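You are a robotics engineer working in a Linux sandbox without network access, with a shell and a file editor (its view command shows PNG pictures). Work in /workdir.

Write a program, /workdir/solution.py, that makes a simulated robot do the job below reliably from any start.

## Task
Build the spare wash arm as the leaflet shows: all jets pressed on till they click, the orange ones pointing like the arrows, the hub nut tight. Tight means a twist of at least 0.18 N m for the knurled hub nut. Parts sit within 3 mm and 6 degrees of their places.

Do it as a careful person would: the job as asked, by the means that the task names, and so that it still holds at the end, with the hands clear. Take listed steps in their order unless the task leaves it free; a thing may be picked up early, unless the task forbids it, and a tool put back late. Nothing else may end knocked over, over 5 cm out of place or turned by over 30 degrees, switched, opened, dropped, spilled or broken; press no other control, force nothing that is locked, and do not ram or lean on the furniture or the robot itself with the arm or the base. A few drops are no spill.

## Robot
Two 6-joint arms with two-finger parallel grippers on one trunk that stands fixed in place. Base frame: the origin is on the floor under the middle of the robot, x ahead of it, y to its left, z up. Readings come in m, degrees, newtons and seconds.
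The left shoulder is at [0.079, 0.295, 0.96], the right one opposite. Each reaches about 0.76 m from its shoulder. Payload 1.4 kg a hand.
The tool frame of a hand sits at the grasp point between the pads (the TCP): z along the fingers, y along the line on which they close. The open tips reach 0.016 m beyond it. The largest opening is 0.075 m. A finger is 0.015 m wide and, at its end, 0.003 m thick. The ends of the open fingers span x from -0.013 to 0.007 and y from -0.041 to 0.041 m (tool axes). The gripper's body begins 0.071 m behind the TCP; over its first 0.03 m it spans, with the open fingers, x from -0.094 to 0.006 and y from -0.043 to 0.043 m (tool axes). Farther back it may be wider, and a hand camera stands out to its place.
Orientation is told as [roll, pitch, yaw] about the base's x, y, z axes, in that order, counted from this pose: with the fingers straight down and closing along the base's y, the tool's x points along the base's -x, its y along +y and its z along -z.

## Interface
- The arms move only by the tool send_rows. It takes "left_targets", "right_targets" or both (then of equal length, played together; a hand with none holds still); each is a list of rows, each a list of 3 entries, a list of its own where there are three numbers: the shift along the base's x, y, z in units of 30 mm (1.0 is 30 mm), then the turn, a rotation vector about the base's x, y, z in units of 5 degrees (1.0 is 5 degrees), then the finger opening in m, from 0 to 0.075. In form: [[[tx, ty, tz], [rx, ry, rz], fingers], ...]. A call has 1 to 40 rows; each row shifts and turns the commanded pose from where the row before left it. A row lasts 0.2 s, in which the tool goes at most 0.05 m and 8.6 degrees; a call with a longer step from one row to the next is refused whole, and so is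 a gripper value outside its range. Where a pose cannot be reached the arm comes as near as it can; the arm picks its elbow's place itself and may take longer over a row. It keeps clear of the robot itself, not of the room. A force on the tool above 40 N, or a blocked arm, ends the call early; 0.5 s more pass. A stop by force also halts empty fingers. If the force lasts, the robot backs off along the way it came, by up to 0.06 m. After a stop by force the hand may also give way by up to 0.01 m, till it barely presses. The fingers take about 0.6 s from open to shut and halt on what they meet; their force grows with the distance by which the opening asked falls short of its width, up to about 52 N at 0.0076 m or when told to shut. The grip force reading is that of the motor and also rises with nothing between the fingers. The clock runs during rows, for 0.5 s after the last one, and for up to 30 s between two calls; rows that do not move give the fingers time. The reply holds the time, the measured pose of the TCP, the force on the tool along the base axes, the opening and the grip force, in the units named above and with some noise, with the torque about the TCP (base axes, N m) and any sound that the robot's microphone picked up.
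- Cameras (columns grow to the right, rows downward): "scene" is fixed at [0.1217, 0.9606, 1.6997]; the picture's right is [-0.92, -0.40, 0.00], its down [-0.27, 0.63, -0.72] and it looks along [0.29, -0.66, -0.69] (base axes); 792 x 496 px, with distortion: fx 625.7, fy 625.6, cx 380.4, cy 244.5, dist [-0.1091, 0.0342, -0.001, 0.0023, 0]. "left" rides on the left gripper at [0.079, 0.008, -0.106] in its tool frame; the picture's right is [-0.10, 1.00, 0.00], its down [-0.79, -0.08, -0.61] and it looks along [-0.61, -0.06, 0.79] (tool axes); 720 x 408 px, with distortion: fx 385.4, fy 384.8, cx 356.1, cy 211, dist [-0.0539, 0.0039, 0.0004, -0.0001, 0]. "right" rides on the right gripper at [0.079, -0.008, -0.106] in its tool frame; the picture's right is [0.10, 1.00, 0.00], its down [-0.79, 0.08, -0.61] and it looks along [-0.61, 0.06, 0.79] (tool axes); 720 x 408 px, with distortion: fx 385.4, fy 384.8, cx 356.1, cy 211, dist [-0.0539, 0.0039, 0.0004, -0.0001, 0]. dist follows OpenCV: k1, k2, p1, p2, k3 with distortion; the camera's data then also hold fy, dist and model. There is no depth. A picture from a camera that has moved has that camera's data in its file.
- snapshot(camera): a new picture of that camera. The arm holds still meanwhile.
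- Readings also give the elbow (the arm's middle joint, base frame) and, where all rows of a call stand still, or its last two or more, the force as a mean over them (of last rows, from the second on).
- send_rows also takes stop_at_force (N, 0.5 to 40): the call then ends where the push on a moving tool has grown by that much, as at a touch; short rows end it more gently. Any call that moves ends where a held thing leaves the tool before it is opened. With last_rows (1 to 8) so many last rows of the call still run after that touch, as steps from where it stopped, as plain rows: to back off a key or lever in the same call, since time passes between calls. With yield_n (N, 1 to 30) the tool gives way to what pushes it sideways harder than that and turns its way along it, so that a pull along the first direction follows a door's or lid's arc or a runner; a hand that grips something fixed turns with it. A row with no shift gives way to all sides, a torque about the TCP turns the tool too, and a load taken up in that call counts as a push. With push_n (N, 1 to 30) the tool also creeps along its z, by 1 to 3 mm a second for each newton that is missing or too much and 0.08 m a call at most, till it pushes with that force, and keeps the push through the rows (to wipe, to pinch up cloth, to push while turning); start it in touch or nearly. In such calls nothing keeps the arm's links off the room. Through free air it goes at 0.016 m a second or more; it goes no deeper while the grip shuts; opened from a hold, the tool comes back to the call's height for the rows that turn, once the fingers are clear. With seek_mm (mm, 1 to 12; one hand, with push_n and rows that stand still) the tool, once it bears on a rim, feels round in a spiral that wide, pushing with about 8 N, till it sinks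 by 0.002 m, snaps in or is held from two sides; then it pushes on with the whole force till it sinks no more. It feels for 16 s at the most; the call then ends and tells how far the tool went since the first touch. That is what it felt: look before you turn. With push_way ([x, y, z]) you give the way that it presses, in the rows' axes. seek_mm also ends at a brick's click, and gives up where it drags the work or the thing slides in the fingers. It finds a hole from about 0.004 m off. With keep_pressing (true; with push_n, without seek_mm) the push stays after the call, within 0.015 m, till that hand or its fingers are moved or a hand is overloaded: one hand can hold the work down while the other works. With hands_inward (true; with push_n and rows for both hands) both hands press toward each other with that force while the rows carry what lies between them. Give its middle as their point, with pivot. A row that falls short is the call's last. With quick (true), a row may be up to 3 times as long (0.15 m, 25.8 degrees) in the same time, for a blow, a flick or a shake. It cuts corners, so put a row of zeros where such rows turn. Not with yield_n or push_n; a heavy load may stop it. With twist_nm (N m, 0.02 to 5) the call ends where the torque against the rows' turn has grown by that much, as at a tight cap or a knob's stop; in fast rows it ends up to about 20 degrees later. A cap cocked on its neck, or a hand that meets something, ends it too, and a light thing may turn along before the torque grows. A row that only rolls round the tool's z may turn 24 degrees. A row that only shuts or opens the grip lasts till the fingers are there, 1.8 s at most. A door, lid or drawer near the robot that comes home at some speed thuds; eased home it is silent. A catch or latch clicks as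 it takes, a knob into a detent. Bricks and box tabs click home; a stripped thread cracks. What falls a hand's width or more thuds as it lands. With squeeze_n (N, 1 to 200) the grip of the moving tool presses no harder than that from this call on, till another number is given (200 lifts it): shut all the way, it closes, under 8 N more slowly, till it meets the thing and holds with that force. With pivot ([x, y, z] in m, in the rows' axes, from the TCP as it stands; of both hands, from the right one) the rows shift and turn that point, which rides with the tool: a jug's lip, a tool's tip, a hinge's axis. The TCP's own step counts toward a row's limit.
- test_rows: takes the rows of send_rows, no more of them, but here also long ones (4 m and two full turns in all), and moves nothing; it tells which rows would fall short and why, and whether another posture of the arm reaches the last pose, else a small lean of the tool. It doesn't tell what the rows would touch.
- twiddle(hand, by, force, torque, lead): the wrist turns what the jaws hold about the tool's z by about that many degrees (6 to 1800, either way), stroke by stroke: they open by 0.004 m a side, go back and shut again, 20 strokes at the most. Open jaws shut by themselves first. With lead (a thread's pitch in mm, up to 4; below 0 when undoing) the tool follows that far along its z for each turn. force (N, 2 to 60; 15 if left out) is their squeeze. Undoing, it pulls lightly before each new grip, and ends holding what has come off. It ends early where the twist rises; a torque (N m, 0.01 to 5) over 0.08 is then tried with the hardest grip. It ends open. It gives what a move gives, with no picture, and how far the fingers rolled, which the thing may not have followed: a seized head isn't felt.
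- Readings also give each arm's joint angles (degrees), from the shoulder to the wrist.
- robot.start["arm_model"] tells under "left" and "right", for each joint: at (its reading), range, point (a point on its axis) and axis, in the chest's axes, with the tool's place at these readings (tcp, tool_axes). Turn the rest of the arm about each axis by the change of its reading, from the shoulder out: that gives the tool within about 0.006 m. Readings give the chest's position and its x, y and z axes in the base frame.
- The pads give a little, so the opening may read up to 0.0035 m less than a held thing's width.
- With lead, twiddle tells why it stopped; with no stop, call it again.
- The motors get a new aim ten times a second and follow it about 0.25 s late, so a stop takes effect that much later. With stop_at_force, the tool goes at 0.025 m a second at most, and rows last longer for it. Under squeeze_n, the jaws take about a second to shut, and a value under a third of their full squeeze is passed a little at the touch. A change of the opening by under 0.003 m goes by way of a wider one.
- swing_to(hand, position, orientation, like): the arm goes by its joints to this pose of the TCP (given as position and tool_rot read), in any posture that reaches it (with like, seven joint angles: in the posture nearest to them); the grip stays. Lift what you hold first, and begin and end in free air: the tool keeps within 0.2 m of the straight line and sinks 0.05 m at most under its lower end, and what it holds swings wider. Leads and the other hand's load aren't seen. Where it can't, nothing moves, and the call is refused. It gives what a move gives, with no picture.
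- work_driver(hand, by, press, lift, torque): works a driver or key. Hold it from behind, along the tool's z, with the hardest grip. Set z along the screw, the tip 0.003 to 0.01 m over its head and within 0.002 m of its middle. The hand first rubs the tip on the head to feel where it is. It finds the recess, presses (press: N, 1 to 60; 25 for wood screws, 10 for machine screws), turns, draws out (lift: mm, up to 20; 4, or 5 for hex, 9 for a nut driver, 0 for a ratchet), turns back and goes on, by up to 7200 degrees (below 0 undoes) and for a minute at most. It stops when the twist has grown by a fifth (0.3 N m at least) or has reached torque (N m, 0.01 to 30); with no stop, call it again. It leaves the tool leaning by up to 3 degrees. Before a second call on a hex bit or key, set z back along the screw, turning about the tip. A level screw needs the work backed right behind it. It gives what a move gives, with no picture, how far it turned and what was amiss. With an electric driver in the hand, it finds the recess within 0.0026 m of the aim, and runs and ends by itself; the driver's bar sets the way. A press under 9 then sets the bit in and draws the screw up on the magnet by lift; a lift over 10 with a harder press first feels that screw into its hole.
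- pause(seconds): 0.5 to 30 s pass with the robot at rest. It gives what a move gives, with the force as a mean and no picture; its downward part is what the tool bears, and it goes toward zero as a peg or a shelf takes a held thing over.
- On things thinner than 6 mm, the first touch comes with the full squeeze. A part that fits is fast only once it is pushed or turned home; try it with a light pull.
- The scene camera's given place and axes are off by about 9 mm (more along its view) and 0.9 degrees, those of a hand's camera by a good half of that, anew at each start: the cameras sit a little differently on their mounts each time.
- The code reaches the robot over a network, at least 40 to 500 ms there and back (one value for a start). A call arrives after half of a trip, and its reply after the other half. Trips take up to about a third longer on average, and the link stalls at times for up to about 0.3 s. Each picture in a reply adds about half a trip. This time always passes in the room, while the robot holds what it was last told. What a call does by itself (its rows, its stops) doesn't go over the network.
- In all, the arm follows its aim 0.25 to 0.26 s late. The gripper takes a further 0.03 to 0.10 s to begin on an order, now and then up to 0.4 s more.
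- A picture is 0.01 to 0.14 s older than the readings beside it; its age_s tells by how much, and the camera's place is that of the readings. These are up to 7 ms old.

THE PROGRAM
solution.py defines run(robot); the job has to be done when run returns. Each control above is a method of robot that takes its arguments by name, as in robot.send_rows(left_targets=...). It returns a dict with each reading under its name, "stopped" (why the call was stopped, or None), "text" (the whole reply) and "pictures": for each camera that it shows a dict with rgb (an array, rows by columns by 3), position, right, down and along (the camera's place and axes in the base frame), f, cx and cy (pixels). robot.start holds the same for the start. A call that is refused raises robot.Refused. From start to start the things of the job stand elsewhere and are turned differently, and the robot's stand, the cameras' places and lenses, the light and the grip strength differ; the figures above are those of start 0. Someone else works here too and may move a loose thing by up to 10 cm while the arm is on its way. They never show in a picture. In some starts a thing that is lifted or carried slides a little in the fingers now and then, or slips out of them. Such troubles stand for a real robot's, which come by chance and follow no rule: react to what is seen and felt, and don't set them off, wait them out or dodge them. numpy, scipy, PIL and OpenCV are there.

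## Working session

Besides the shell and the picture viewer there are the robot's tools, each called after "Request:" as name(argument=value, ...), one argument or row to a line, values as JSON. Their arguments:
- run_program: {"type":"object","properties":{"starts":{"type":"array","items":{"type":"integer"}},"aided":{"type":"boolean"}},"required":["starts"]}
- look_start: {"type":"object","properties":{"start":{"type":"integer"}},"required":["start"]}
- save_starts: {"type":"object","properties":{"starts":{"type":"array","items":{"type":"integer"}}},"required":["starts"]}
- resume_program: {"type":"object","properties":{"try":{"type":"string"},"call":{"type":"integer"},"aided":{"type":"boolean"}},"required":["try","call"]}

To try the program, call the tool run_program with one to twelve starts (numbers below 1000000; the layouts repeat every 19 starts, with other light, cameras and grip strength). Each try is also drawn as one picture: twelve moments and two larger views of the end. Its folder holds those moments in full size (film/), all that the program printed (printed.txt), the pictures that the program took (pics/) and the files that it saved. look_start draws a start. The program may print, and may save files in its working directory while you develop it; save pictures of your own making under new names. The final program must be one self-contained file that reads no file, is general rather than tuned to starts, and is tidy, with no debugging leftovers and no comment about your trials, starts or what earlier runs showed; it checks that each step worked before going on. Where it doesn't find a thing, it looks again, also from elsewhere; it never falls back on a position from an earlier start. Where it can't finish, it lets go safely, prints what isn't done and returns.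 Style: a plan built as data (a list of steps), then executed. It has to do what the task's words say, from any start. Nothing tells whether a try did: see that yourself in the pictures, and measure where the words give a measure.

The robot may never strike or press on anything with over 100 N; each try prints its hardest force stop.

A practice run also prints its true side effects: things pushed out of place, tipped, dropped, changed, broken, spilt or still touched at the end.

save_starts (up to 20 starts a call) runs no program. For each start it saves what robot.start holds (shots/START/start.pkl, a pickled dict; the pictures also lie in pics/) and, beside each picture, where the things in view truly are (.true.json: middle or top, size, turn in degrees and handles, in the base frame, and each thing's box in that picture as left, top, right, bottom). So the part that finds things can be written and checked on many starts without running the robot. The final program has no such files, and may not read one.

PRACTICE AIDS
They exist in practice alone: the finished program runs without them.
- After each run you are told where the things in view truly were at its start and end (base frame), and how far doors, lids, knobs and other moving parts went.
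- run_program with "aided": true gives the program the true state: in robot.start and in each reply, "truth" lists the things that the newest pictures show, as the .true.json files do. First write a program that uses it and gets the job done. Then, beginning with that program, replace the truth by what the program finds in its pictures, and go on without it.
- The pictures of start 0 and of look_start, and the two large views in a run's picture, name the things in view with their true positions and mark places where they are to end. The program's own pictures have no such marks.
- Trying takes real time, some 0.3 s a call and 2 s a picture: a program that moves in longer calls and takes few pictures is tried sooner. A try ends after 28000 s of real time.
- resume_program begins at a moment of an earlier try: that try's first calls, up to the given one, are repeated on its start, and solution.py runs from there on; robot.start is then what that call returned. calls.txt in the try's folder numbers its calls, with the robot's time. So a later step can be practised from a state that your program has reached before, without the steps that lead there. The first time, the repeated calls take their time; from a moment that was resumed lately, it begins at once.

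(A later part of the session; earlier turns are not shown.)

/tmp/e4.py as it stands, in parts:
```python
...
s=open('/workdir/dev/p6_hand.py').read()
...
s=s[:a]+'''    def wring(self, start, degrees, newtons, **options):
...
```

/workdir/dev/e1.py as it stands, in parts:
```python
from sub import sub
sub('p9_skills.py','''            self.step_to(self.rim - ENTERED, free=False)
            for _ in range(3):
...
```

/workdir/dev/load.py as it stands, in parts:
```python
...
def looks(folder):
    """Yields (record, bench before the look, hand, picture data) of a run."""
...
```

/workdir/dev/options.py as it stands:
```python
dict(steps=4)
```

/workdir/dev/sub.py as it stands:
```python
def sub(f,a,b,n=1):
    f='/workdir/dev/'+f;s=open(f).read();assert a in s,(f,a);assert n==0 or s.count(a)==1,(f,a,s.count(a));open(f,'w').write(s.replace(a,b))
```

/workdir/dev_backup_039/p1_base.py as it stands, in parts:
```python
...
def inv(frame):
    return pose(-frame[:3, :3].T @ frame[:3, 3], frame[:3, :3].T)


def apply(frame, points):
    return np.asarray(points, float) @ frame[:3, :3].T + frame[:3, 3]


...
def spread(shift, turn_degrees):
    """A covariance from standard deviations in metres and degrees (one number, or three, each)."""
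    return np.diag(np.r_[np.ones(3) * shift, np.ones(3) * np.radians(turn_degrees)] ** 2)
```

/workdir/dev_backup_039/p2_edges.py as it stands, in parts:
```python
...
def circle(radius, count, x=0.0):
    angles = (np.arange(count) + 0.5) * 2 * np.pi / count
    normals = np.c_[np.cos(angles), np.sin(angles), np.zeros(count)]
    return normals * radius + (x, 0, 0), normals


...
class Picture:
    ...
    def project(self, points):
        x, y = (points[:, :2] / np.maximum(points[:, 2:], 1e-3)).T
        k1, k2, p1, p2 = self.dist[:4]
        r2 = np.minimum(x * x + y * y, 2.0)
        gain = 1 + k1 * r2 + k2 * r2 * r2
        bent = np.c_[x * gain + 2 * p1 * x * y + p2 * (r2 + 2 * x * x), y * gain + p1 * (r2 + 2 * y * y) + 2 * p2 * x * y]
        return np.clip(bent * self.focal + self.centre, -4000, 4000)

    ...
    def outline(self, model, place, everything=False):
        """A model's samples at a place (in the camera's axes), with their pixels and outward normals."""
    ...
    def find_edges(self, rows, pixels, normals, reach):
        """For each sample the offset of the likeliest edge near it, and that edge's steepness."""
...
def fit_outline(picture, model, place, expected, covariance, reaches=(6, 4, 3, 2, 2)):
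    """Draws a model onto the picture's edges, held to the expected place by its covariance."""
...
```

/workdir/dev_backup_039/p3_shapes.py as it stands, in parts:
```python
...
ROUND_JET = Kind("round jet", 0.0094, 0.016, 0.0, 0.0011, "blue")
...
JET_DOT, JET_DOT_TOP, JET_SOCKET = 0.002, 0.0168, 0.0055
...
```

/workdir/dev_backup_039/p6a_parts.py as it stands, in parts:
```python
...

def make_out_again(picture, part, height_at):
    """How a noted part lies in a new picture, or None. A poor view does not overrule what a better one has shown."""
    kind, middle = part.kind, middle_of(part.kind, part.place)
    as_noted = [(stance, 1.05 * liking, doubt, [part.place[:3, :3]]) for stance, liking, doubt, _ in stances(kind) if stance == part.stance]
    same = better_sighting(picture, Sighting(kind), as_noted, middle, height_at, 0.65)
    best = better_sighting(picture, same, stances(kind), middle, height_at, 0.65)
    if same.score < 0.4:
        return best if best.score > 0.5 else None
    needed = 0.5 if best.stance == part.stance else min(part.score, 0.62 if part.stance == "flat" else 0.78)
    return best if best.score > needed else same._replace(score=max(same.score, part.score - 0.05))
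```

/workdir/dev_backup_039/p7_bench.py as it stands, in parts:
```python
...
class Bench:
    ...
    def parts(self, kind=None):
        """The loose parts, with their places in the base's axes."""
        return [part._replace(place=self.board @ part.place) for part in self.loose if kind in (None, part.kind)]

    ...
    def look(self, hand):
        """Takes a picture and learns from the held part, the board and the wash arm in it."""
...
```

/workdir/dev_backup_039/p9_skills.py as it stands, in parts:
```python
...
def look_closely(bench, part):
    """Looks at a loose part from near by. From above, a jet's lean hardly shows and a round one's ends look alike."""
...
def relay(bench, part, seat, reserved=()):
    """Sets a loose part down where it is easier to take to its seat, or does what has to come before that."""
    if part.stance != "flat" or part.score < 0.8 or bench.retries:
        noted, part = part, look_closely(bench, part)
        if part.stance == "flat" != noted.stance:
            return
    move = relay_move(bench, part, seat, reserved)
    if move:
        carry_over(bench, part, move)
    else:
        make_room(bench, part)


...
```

View /tmp/a.png

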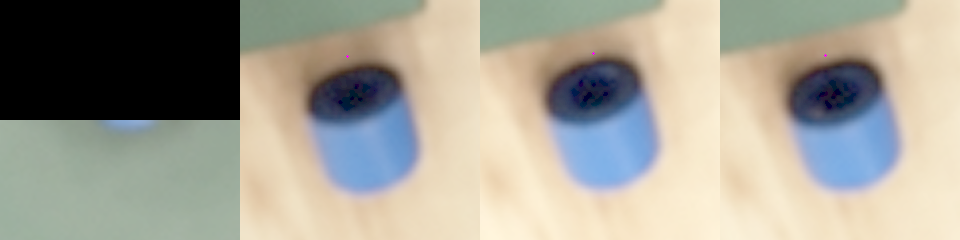

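```bash
cd /workdir/dev; python - <<'E'
from sub import sub
sub('p6a_parts.py','''    needed = 0.5 if best.stance == part.stance else min(part.score, 0.62 if part.stance == "flat" else 0.78)
''','''    alike = best.stance == part.stance and abs(best.place[:3, 2] @ part.place[:3, 2]) > 0.7
    needed = 0.5 if alike else min(part.score, 0.62 if part.stance == "flat" else 0.78)
''')
E
python t64.py 041 round 59 62 66 69 76 | cut -c1-120; sed -n 1,200p p2_edges.py
```

```text
60 ['relay', 'look_closely'] 
    lying 0.80 [429.79 342.47 753.66] lean 91 h87 x[-0.   -0.01 -1.  ] 
    lying 0.75 [429.81 343.78 753.73] lean 91 h91 x[-0.   -0.01 -1.  ] 
    {'centre': [0.416, 0.349, 0.749], 'yaw': -1.0, 'tilt': 90, 'size': [0.019, 0.019, 0.016]} [-0.07 -0.49  1.32 -3.79 -
62 ['pick', 'aim_again'] 
    lying 0.70 [429.71 342.78 753.24] lean 90 h2 x[ 0.  0. -1.] 
    lying 0.80 [429.74 343.31 753.22] lean 91 h-92 x[ 0.    0.01 -1.  ] 
    {'centre': [0.416, 0.349, 0.749], 'yaw': -1.0, 'tilt': 90, 'size': [0.019, 0.019, 0.016]} [-0.09  8.51  8.55 93.57  
67 ['relay', 'look_closely'] 
    lying 0.80 [430.11 343.27 753.19] lean 91 h-92 x[ 0.    0.01 -1.  ] 
    lying 0.75 [430.17 343.84 753.11] lean 89 h89 x[ 0.    0.01 -1.  ] 
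    {'centre': [0.416, 0.349, 0.749], 'yaw': -1.0, 'tilt': 90, 'size': [0.019, 0.019, 0.016]} [  0.09   0.19  15.43 178.
69 ['pick', 'aim_again'] 
    lying 0.70 [430.02 342.62 752.31] lean 90 h3 x[ 0.01  0.   -1.  ] 
    lying 0.72 [430.57 342.81 752.13] lean 91 h-91 x[ 0.    0.01 -1.  ] 
    {'centre': [0.416, 0.349, 0.749], 'yaw': -1.0, 'tilt': 90, 'size': [0.019, 0.019, 0.016]} [ 0.12  8.16  8.98 93.04  
74 ['relay', 'look_closely'] 
    lying 0.72 [430.47 342.82 752.37] lean 90 h90 x[ 0.    0.01 -1.  ] 
    lying 0.67 [430.41 343.55 752.28] lean 90 h89 x[ 0.    0.01 -1.  ] 
    {'centre': [0.416, 0.349, 0.749], 'yaw': -1.0, 'tilt': 90, 'size': [0.019, 0.019, 0.016]} [0.09 0.18 0.73 0.84 0.04 
76 ['pick', 'aim_again'] 
    lying 0.69 [430.35 342.3  752.54] lean 90 h2 x[ 0.01  0.   -1.  ] 
    lying 0.81 [430.3  343.21 752.46] lean 91 h-92 x[ 0.    0.02 -1.  ] 
    {'centre': [0.416, 0.349, 0.749], 'yaw': -1.0, 'tilt': 90, 'size': [0.019, 0.019, 0.016]} [-0.05  8.89  8.51 93.72  


# ---------------------------------------------------------------- fitting outlines to pictures

# Mixes of red, green and blue, and of their logarithms, that are higher on a thing than on whatever lies around it.
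TONES = {
    "blue": (-0.5, -0.5, 1.0, 0, 0, 0), "orange": (1.0, -0.7, -0.7, 0, 0, 0), "red": (1.0, -1.2, 0.0, 0, 0, 0),
    "yellow": (0.4, 0.6, -1.3, 0, 0, 0), "white": (-0.2, 0.1, 1.0, 0, 0, 0), "black": (0, -0.07, 0, 0, -50, 50),
    "grey": (0.0, -0.6, 1.2, 0, 0, 0), "green": (-1.0, 0.7, 0.0, 0, 0, 0), "dark": (-0.33, -0.34, -0.33, 0, 0, 0),
}
TONE_NAMES = list(TONES)
TONE_MIX = np.array(list(TONES.values()), np.float32)
# How much a contrast of any kind counts too, for things that may be lighter or darker than their surroundings.
ANY_CONTRAST = np.array([{"black": 0.7, "blue": 0.4, "orange": 0.4, "white": 0.3, "dark": 0, "yellow": 0}.get(name, 0.2) for name in TONES], np.float32)


def channels(colours):
    return np.concatenate([colours, np.log(np.maximum(colours, 0) + 12)], axis=-1)


def edge(points, outward, tangents, tone, weight=1.0):
    """Outline samples as rows: point, a direction out of the thing, tangent, tone, weight."""
    rows = np.empty((len(points), 11))
    rows[:, :3], rows[:, 3:6], rows[:, 6:9] = points, outward, tangents
    rows[:, 9], rows[:, 10] = TONE_NAMES.index(tone), weight
    return rows


def moved_edges(rows, frame):
    rows = rows.copy()
    rows[:, :3] = apply(frame, rows[:, :3])
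    rows[:, 3:6] = rows[:, 3:6] @ frame[:3, :3].T
    rows[:, 6:9] = rows[:, 6:9] @ frame[:3, :3].T
    return rows


def circle(radius, count, x=0.0):
    angles = (np.arange(count) + 0.5) * 2 * np.pi / count
    normals = np.c_[np.cos(angles), np.sin(angles), np.zeros(count)]
    return normals * radius + (x, 0, 0), normals


def polygon(corners, step, margin=0.0):
    """Points and outward normals along the sides of a counter-clockwise polygon."""
    corners = np.c_[corners, np.zeros(len(corners))]
    points, normals = [], []
    for a, b in zip(corners, np.roll(corners, -1, axis=0)):
        length = np.linalg.norm(b - a)
        count = max(1, int(round((length - 2 * margin) / step)))
        along = margin + (np.arange(count) + 0.5) / count * (length - 2 * margin)
        points.append(a + np.outer(along / length, b - a))
        normals.append(np.tile(np.cross((b - a) / length, UP), (count, 1)))
    return np.vstack(points), np.vstack(normals)


def flat_edges(shape, height, tone, weight=1.0):
    points, normals = shape
    return edge(points + UP * height, normals, np.cross(UP, normals), tone, weight)


def prism_edges(shape, low, high, bevel, eye, tone, foot_weight=1.0):
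    """The silhouette of an upright prism with rounded rims, without its upright sides."""
    points, normals = shape
    sight = eye - points - UP * (low + high) / 2
    facing, above = np.sum(sight * normals, axis=1), sight[:, 2]
    outward = unit(normals * np.abs(above)[:, None] - np.outer(facing * np.sign(above), UP))
    rim = np.where(outward[:, 2] > 0, high - bevel, low + bevel)
    weight = np.where(outward[:, 2] > 0, 1.0, foot_weight)
    return edge(points + bevel * (outward - normals) + np.outer(rim, UP), outward, np.cross(UP, normals), tone, weight)


def flank_edges(radius, low, high, eye, tone, x=0.0, weight=1.0):
    """The two straight sides of an upright cylinder."""
    sight = eye[:2] - (x, 0)
    distance = np.linalg.norm(sight)
    if distance < 1.5 * radius:
        return np.empty((0, 11))
    heights = np.linspace(low, high, max(2, int((high - low) / 0.002)))
    rows = []
    for side in (-1, 1):
        angle = np.arctan2(sight[1], sight[0]) + side * np.arccos(radius / distance)
        normal = np.array([np.cos(angle), np.sin(angle), 0])
        rows.append(edge(normal * radius + (x, 0, 0) + np.outer(heights, UP), normal, UP, tone, weight))
    return np.vstack(rows)


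def hidden(points, eye, x, radius, low, high):
    """Which points lie behind an upright cylinder, as seen from the eye."""
    ray = eye - points
    ray[:, 2] = np.where(np.abs(ray[:, 2]) < 1e-9, 1e-9, ray[:, 2])
    ends = np.sort(np.c_[low - points[:, 2], high - points[:, 2]] / ray[:, 2:], axis=1)
    first, last = np.maximum(ends[:, 0], 0), np.minimum(ends[:, 1], 1)
    start = points[:, :2] - (x, 0)
    nearest = np.clip(-np.sum(start * ray[:, :2], axis=1) / (np.sum(ray[:, :2] ** 2, axis=1) + 1e-12), first, last)
    return (last > first) & (np.linalg.norm(start + nearest[:, None] * ray[:, :2], axis=1) < radius)


class Picture:
    """A picture with its lens. Points are told in the camera's axes: right, down, along."""

    def __init__(self, data):
        self.rgb = np.asarray(data["rgb"], np.float32)
        self.size = np.array(self.rgb.shape[1::-1])
        self.focal = np.array([data["f"], data.get("fy", data["f"])], float)
        self.centre = np.array([data["cx"], data["cy"]], float)
        self.dist = np.array(data.get("dist", np.zeros(5)), float)
        axes = np.array([data["right"], data["down"], data["along"]], float).T
        self.told = pose(data["position"], rot(rot_vector(axes)))
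        self.camera = self.told
        self.clear = np.ones(self.rgb.shape[:2], np.uint8)
        self.smooth = cv2.GaussianBlur(self.rgb, (0, 0), 0.6)

    def project(self, points):
        x, y = (points[:, :2] / np.maximum(points[:, 2:], 1e-3)).T
        k1, k2, p1, p2 = self.dist[:4]
        r2 = np.minimum(x * x + y * y, 2.0)
        gain = 1 + k1 * r2 + k2 * r2 * r2
        bent = np.c_[x * gain + 2 * p1 * x * y + p2 * (r2 + 2 * x * x), y * gain + p1 * (r2 + 2 * y * y) + 2 * p2 * x * y]
        return np.clip(bent * self.focal + self.centre, -4000, 4000)

    def rays(self, pixels):
        lens = np.array([[self.focal[0], 0, self.centre[0]], [0, self.focal[1], self.centre[1]], [0, 0, 1]])
        flat = cv2.undistortPoints(np.asarray(pixels, float).reshape(-1, 1, 2), lens, self.dist).reshape(-1, 2)
        return np.c_[flat, np.ones(len(flat))]

    def shows(self, pixels, border=3):
        inside = np.all((pixels >= border) & (pixels <= self.size - 1 - border), axis=1)
        column, row = np.clip(np.rint(pixels), 0, self.size - 1).astype(int).T
        return inside & (self.clear[row, column] > 0)

    def cover(self, points, margin=3):
        """Leaves out what lies behind the hull of these points."""
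        hull = cv2.convexHull(np.rint(self.project(points)).astype(np.int32))
        cv2.fillConvexPoly(self.clear, hull, 0)
        cv2.polylines(self.clear, [hull], True, 0, 2 * margin + 1)

    def colours(self, pixels):
        pixels = np.asarray(pixels, np.float32)
        flat = pixels.reshape(len(pixels), -1, 2)
        found = cv2.remap(self.smooth, flat[..., 0], flat[..., 1], cv2.INTER_LINEAR, borderMode=cv2.BORDER_REPLICATE)
        return found.reshape(pixels.shape[:-1] + (3,))

    def outline(self, model, place, everything=False):
        """A model's samples at a place (in the camera's axes), with their pixels and outward normals."""
        rows = model(inv(place)[:3, 3])
        seen = moved_edges(rows, place)
        pixels = self.project(seen[:, :3])
        along = self.project(seen[:, :3] + 1e-4 * seen[:, 6:9]) - pixels
        normals = unit(along[:, ::-1] * (1, -1))
        normals *= np.sign(np.sum(normals * (self.project(seen[:, :3] + 1e-4 * seen[:, 3:6]) - pixels), axis=1))[:, None]
        keep = (seen[:, 2] > 0.03) & (everything | self.shows(pixels))
        return rows[keep], pixels[keep], normals[keep]

    def steps(self, rows, pixels, normals, reach):
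        """How steeply each sample's tone falls along its normal, every half pixel."""
        offsets = np.arange(-2 * reach - 2, 2 * reach + 3) / 2
        line = pixels[:, None] + offsets[None, :, None] * normals[:, None]
        beside = normals[:, None, ::-1] * (1, -1)
        colours = sum(self.colours(line + k * beside) for k in (-1, 0, 1)) / 3
        tones = rows[:, 9].astype(int)
        tone = np.einsum("nkc,nc->nk", channels(colours), TONE_MIX[tones])
        contrast = np.linalg.norm(colours[:, :-2] - colours[:, 2:], axis=-1)
        return offsets[1:-1], tone[:, :-2] - tone[:, 2:] + ANY_CONTRAST[tones, None] * contrast

    def find_edges(self, rows, pixels, normals, reach):
        """For each sample the offset of the likeliest edge near it, and that edge's steepness."""
        offsets, steep = self.steps(rows, pixels, normals, reach)
        middle = steep[:, 1:-1]
        peaks = (middle >= steep[:, :-2]) & (middle > steep[:, 2:]) & (middle > 2)
        liking = np.where(peaks, np.sqrt(np.abs(middle)) * np.exp(-0.7 * (offsets[1:-1] / reach) ** 2), 0)
        best, each = liking.argmax(axis=1) + 1, np.arange(len(rows))
        a, b, c = (steep[each, best + k] for k in (-1, 0, 1))
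        fine = np.clip(0.25 * (a - c) / np.minimum(a - 2 * b + c, -1e-6), -0.25, 0.25)
        return offsets[best] + fine, np.where(peaks.any(axis=1), b, 0)

    def pixel_slopes(self, rows, normals, place):
        """How far each sample moves along its normal for a small step of the model."""
        seen = apply(place, rows[:, :3])
        base = self.project(seen)
        slope = np.stack([np.sum((self.project(seen + 1e-5 * axis) - base) * normals, axis=1) / 1e-5
                          for axis in place[:3, :3].T], axis=1)
        return np.c_[slope, np.cross(rows[:, :3], slope)]


# A model's place in the camera's axes; how firmly the picture tells it and which way the picture still tugs at it;
# the share of its outline that was found, how much outline was in view, and how far it is from where it was expected.
Fit = namedtuple("Fit", "place information tug support count strain", defaults=(None, None, 0.0, 0, 0.0))


def fit_outline(picture, model, place, expected, covariance, reaches=(6, 4, 3, 2, 2)):
    """Draws a model onto the picture's edges, held to the expected place by its covariance."""
    stiffness = np.linalg.inv(covariance)
    for reach in reaches:
        rows, pixels, normals = picture.outline(model, place)
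        if len(rows) < 8:
            return Fit(place)
        offsets, steep = picture.find_edges(rows, pixels, normals, reach)
        slopes = picture.pixel_slopes(rows, normals, place)
        trust = rows[:, 10] * np.clip(steep / 12, 0, 1)
        pull, step = gap(expected, place), np.zeros(6)
```

```bash
cd /workdir/dev; sed -n 120,140p p3_shapes.py; sed -n 200,225p p2_edges.py; cat > t71.py <<'E'
exec(open('/workdir/dev/load.py').read())
for r,get in looks(glob.glob('/workdir/runs/041*')[0]):
    if r['n']!=74: continue
    b,h=get();p=b.look(h);kind=ROUND_JET
    part=min(b.parts(kind),key=lambda q:np.linalg.norm(p.project(apply(inv(p.camera),q.place[:3,3][None]))[0]-(356,110)))
    g=inv(p.camera)@part.place
    fit=fit_outline(p,partial(part_edges,kind),g,g,spread(0.003,(12,1,0.1)),(5,3,2,2))
    rows,px,nn=p.outline(partial(part_edges,kind),fit.place);o,s=p.find_edges(rows,px,nn,2)
    print(fit.support);print(rows[:,9].astype(int));print(s.round().astype(int));print(o.round(1))
E
python t71.py
```

```text
    rows = np.vstack([prism_edges(shape, 0, kind.height, kind.bevel, eye, kind.tone),
                      flank_edges(kind.radius, 0.002, kind.height - 0.002, eye, kind.tone)])
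    if kind.bore:
        rows = np.vstack([rows, bore_edges(kind, eye)])
        return with_bright_face(kind, rows) if kind in (SLIP_RING, NUT) else rows
    if kind is DRIVE_JET:
        rows = np.vstack([rows[~crosses_nozzle(rows[:, :3], eye)], nozzle_edges(eye)])
    rise = unit(eye - UP * kind.height / 2)[2]
    if rise > 0.3 and kind is ROUND_JET:
        rows = np.vstack([rows, flat_edges(circle(JET_DOT, 12), JET_DOT_TOP, "dark")])
    if rise < -0.3:
        rows = np.vstack([rows, flat_edges(circle(JET_SOCKET, 16), 0, "dark")])
    return rows


def board_edges(eye):
    return prism_edges(BOARD_OUTLINE, -BOARD_THICKNESS, 0, 0.0005, eye, "green")


def arrow_heading(x, sense):
    """The way that the arrow near x points, as a yaw in the wash arm's axes."""
        pull, step = gap(expected, place), np.zeros(6)
        for scale in (0.8, 0.5, 0.35, 0.3):
            weights = trust / (1 + ((offsets - slopes @ step) / (scale * reach)) ** 2) ** 2
            information = slopes.T @ (slopes * weights[:, None])
            step = np.linalg.solve(information + stiffness, slopes.T @ (weights * offsets) - stiffness @ pull)
        place = place @ nudge(step)
    misses, pull = offsets - slopes @ step, gap(expected, place)
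    support = np.average(np.clip(steep / 6, 0, 1) * np.exp(-misses ** 2 / 1.5), weights=rows[:, 10])
    return Fit(place, information, slopes.T @ (weights * misses), support, len(rows), np.sqrt(pull @ stiffness @ pull))


def slide_outline(picture, model, places, reach, shrink=2):
    """Slides each place's outline over the picture; gives the best match of each, best first."""
    outlines = [picture.outline(model, place, everything=True) for place in places]
    every = np.vstack([pixels for _, pixels, _ in outlines] + [np.empty((0, 2))])
    low = np.clip(every.min(axis=0, initial=4000) - reach - 4, 0, picture.size).astype(int)
    size = (np.clip(every.max(axis=0, initial=-4000) + reach + 4, 0, picture.size).astype(int) - low) // shrink
    if size.min() < 4:
        return []
    window = np.s_[low[1]:low[1] + shrink * size[1], low[0]:low[0] + shrink * size[0]]
    small = channels(cv2.resize(picture.smooth[window], tuple(size), interpolation=cv2.INTER_AREA))
    clear = picture.clear[window][::shrink, ::shrink]
    span, found = int(np.ceil(reach / shrink)), []

    @lru_cache(maxsize=None)
    def gradient(tone):
0.7310145458167064
[0 0 0 0 0 0 0 0 0 0 0 0 0 0 0 0 0 0 0 0 0 0 0 0 0 0 0 0 0 0 0 0 0 0 0 0 0 0 0 0 0 0 0 0 0 0 0 0 0 0 0 0 0 0 0 0 8 8 8 8 8 8 8 8 8 8 8 8 8 8 8 8]
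[28 27 27 27 29 32 36 38 39 40 57 58 60 61 64 65 66 64 65 65 65 65 65 65 63 63 61 61 58 56 57 54 37 34 30 26 22 19 18 20 22 24 27 28 41 45 50 56 57 57 41 43 47 50 53 55  0  0  0  0  0  0  0  0  6  5
  3  0  0  0  0  0]
[-0.7 -0.8 -0.2 -0.2 -0.1 -0.1  0.  -0.1 -0.3 -0.5 -0.7 -0.8 -0.6 -0.4 -0.3 -0.3 -0.3 -0.2  0.   0.   0.1 -0.1 -0.2 -0.2 -0.2 -0.2 -0.3 -0.5 -0.6 -0.7 -0.6 -0.5 -0.6 -0.4 -0.2 -0.1 -0.   0.3 -0.1
 -0.4 -0.5 -0.5 -0.6 -0.7 -0.4 -0.4 -0.3 -0.2 -0.3 -0.4 -0.5 -0.3 -0.2 -0.3 -0.3 -0.5 -2.2 -2.2 -2.2 -2.2 -1.8 -1.8 -1.8 -1.8  0.2 -0.4 -0.7 -1.8 -1.8 -2.2 -2.2 -2.2]
```

```bash
cd /workdir/dev; python - <<'E'
from sub import sub
sub('p2_edges.py','''"dark": (-0.33, -0.34, -0.33, 0, 0, 0),
''','''"dark": (-0.33, -0.34, -0.33, 0, 0, 0),
    "hollow": (-0.2, -0.2, -0.2, -12, -8, -20),
''')
sub('p3_shapes.py','''circle(JET_SOCKET, 16), 0, "dark")''','''circle(JET_SOCKET, 16), 0, "hollow")''')
sub('p6a_parts.py','''    alike = best.stance == part.stance and abs(best.place[:3, 2] @ part.place[:3, 2]) > 0.7
    needed = 0.5 if alike else min''','''    needed = 0.5 if lie_alike(best, part) else min''')
sub('p6a_parts.py','''def make_out_again(''','''def lie_alike(part, other):
    return part.stance == other.stance and abs(part.place[:3, 2] @ other.place[:3, 2]) > 0.7


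def make_out_again(''')
sub('p9_skills.py','''        if part.stance == "flat" != noted.stance:
''','''        if part.stance == "lying" and not lie_alike(part, noted):
            part = look_closely(bench, part)
        if part.stance == "flat" != noted.stance:
''')
E
python t71.py; python t64.py 041 round 59 62 66 69 76 | cut -c1-120 | grep -v centre; ls ../runs | awk -F_ '{print $1}' | uniq -c | tail -22 | tr '\n' ' '; ls ../runs/*/states.pkl | wc -l; cat load.py; nproc
```

```text
0.7577612787437054
[0 0 0 0 0 0 0 0 0 0 0 0 0 0 0 0 0 0 0 0 0 0 0 0 0 0 0 0 0 0 0 0 0 0 0 0 0 0 0 0 0 0 0 0 0 0 0 0 0 0 0 0 0 0 0 0 9 9 9 9 9 9 9 9 9 9 9 9 9 9 9 9]
[28 27 27 27 29 32 36 38 39 40 57 58 60 60 64 65 65 65 64 65 64 65 67 64 64 62 62 60 57 57 55 54 37 33 30 26 21 18 18 20 22 25 26 28 41 45 52 56 57 57 40 43 46 51 52 55 41  0  0  0  5 11  0  0 17 15
  7  5  4  0  0 39]
[-0.6 -0.6 -0.2 -0.2 -0.2 -0.  -0.  -0.2 -0.5 -0.6 -0.4 -0.5 -0.5 -0.4 -0.3 -0.2 -0.2 -0.1  0.   0.   0.1 -0.1 -0.1 -0.2 -0.2 -0.2 -0.3 -0.6 -0.7 -0.8 -0.8 -0.7 -0.4 -0.3 -0.2 -0.1  0.1  0.1 -0.3
 -0.4 -0.5 -0.6 -0.7 -0.7 -0.6 -0.3 -0.3 -0.1 -0.2 -0.3 -0.5 -0.4 -0.1 -0.2 -0.2 -0.5  2.1 -2.2 -2.2 -2.2 -1.1  0.1 -1.8 -1.8  0.1 -0.5 -1.  -1.4 -1.7 -2.2 -2.2  2. ]
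60 ['relay', 'look_closely'] 
    lying 0.80 [429.79 342.47 753.66] lean 91 h87 x[-0.   -0.01 -1.  ] 
    lying 0.75 [429.88 343.74 753.69] lean 90 h88 x[-0.   -0.01 -1.  ] 
62 ['pick', 'aim_again'] 
    lying 0.70 [429.71 342.78 753.24] lean 90 h2 x[ 0.  0. -1.] 
    lying 0.80 [429.74 343.31 753.22] lean 91 h-92 x[ 0.    0.01 -1.  ] 
67 ['relay', 'look_closely'] 
    lying 0.80 [430.11 343.27 753.19] lean 91 h-92 x[ 0.    0.01 -1.  ] 
    lying 0.75 [430.13 343.87 753.13] lean 89 h90 x[ 0.    0.01 -1.  ] 
69 ['pick', 'aim_again'] 
    lying 0.70 [430.02 342.62 752.31] lean 90 h3 x[ 0.01  0.   -1.  ] 
    lying 0.72 [430.57 342.81 752.13] lean 91 h-91 x[ 0.    0.01 -1.  ] 
74 ['relay', 'look_closely'] 
    lying 0.72 [430.47 342.82 752.37] lean 90 h90 x[ 0.    0.01 -1.  ] 
    lying 0.67 [430.43 343.45 752.28] lean 90 h86 x[ 0.    0.01 -1.  ] 
76 ['pick', 'aim_again'] 
    lying 0.69 [430.35 342.3  752.54] lean 90 h2 x[ 0.01  0.   -1.  ] 
    lying 0.81 [430.3  343.21 752.46] lean 91 h-92 x[ 0.    0.02 -1.  ] 
     12 020       5 021       1 022       1 023       1 024       3 025       2 026       1 027       2 028      12 029      12 030       1 031      10 032      12 033      10 034       7 035      10 036       3 037      10 038      12 039      12 040       1 041 94
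import glob,pickle,time,sys,os
os.environ['OMP_NUM_THREADS']='1';os.environ['OPENBLAS_NUM_THREADS']='1'
for _f in sorted(glob.glob('/workdir/dev/p[0-9]*_*.py')):
    if not _f.endswith('0.py'): exec(compile(open(_f).read(),_f,'exec'))
np.set_printoptions(precision=2,suppress=True,linewidth=200)
def draw(pic,model,place,z=1,im=None,col=(255,0,255)):
    if im is None: im=cv2.resize(np.ascontiguousarray(pic.rgb[...,::-1]).astype(np.uint8),None,fx=z,fy=z,interpolation=cv2.INTER_CUBIC)
    for u in pic.outline(model,place)[1]: cv2.circle(im,tuple(int(round(v)) for v in (u+.5)*z-.5),0 if z<3 else 1,col,-1)
    return im
def crop(im,c,r):
    im=cv2.copyMakeBorder(im,r,r,r,r,cv2.BORDER_CONSTANT); x,y=int(np.clip(c[0],0,im.shape[1]-2*r)),int(np.clip(c[1],0,im.shape[0]-2*r))
    return im[y:y+2*r,x:x+2*r].copy()
def grid(ims,n,out='/tmp/a.png'):
    ims=list(ims)
    while len(ims)%n: ims.append(ims[0]*0)
    cv2.imwrite(out,np.vstack([np.hstack(ims[i:i+n]) for i in range(0,len(ims),n)]))
import copy
def _plain(o):
    if isinstance(o,Kind): return ('KIND',o.name)
    if isinstance(o,(Sighting,Load)): return (type(o).__name__,[_plain(v) for v in o])
    if isinstance(o,tuple): return ('T',[_plain(v) for v in o])
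    if isinstance(o,list): return [_plain(v) for v in o]
    if isinstance(o,dict) and NUT in o: return ('KINDS',list(o.values()))
    return copy.deepcopy(o)
def _back(o):
    if isinstance(o,tuple):
        if o[0]=='KINDS': return dict(zip(STOCK,o[1]))
        if o[0]=='KIND': return [k for k in STOCK if k.name==o[1]][0]
        v=[_back(x) for x in o[1]];return tuple(v) if o[0]=='T' else globals()[o[0]](*v)
    if isinstance(o,list): return [_back(v) for v in o]
    return copy.deepcopy(o)
def dump(b):
    f=lambda o,no:{k:_plain(v) for k,v in o.__dict__.items() if k not in no}
    d=dict(bench=f(b,('belief','hands')),belief=f(b.belief,('linkages',)),hands=[f(h,('robot','belief','linkage','reply')) for h in b.hands])
    for h,e in zip(b.hands,d['hands']): e['reply']={k:v for k,v in h.reply.items() if k!='pictures'}
    return d
def restore(b,d):
    for o,e in zip([b,b.belief]+b.hands,[d['bench'],d['belief']]+d['hands']): o.__dict__.update({k:_back(v) for k,v in e.items()})
    return b
def records(folder):
    out=[]
    with open(folder+'/states.pkl','rb') as f:
        while True:
            try: out.append(pickle.load(f))
            except Exception: return out
class Still:
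    def __init__(s,start): s.start=start
def looks(folder):
    """Yields (record, bench before the look, hand, picture data) of a run."""
    import json
    R=records(folder);F=sorted((f for f in glob.glob(folder+'/pics/*.png') if '/000_' not in f),key=lambda f:int(os.path.basename(f).split('_')[0]))
    F=F[len(F)-max([r['k'] for r in R if r['what']=='look']+[0]):] if R[0].get('resumed') else F
    for r in R[1:]:
        if r['what']!='look': continue
        def get(r=r):
            f=F[r['k']-1];data=json.load(open(f[:-3]+'json'));data['rgb']=cv2.imread(f)[...,::-1].copy()
            robot=Still(R[0]['start']);robot.snapshot=lambda camera:dict(text='',pictures={camera:data})
            b=restore(Bench(robot),r['state']);return b,b.hands[r['side']=='right']
        yield r,get
def sends(folder):
    out=[]
    with open(folder+'/joints.pkl','rb') as f:
        while True:
            try: out.append(pickle.load(f))
            except Exception: return out
2
```

```bash
cd /workdir/dev; python - <<'E'
from sub import sub
sub('p2_edges.py','''    "hollow": (-0.2, -0.2, -0.2, -12, -8, -20),
''','')
sub('p3_shapes.py','''circle(JET_SOCKET, 16), 0, "hollow")''','''circle(JET_SOCKET, 16), 0, "dark")''')
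E
echo "{}" > options.py; python build.py /workdir/solution.py; python smoke.py; diff /workdir/solution.py /workdir/dev_backup_039/solution_039.py
```

```text
unused []
undefined ['trouble']
2304 lines; longest 154
look round with the left hand
smoke ok
1038,1041d1037
< def lie_alike(part, other):
<     return part.stance == other.stance and abs(part.place[:3, 2] @ other.place[:3, 2]) > 0.7
< 
< 
1050c1046
<     needed = 0.5 if lie_alike(best, part) else min(part.score, 0.62 if part.stance == "flat" else 0.78)
---
>     needed = 0.5 if best.stance == part.stance else min(part.score, 0.62 if part.stance == "flat" else 0.78)
1851,1852d1846
<         if part.stance == "lying" and not lie_alike(part, noted):
<             part = look_closely(bench, part)
```

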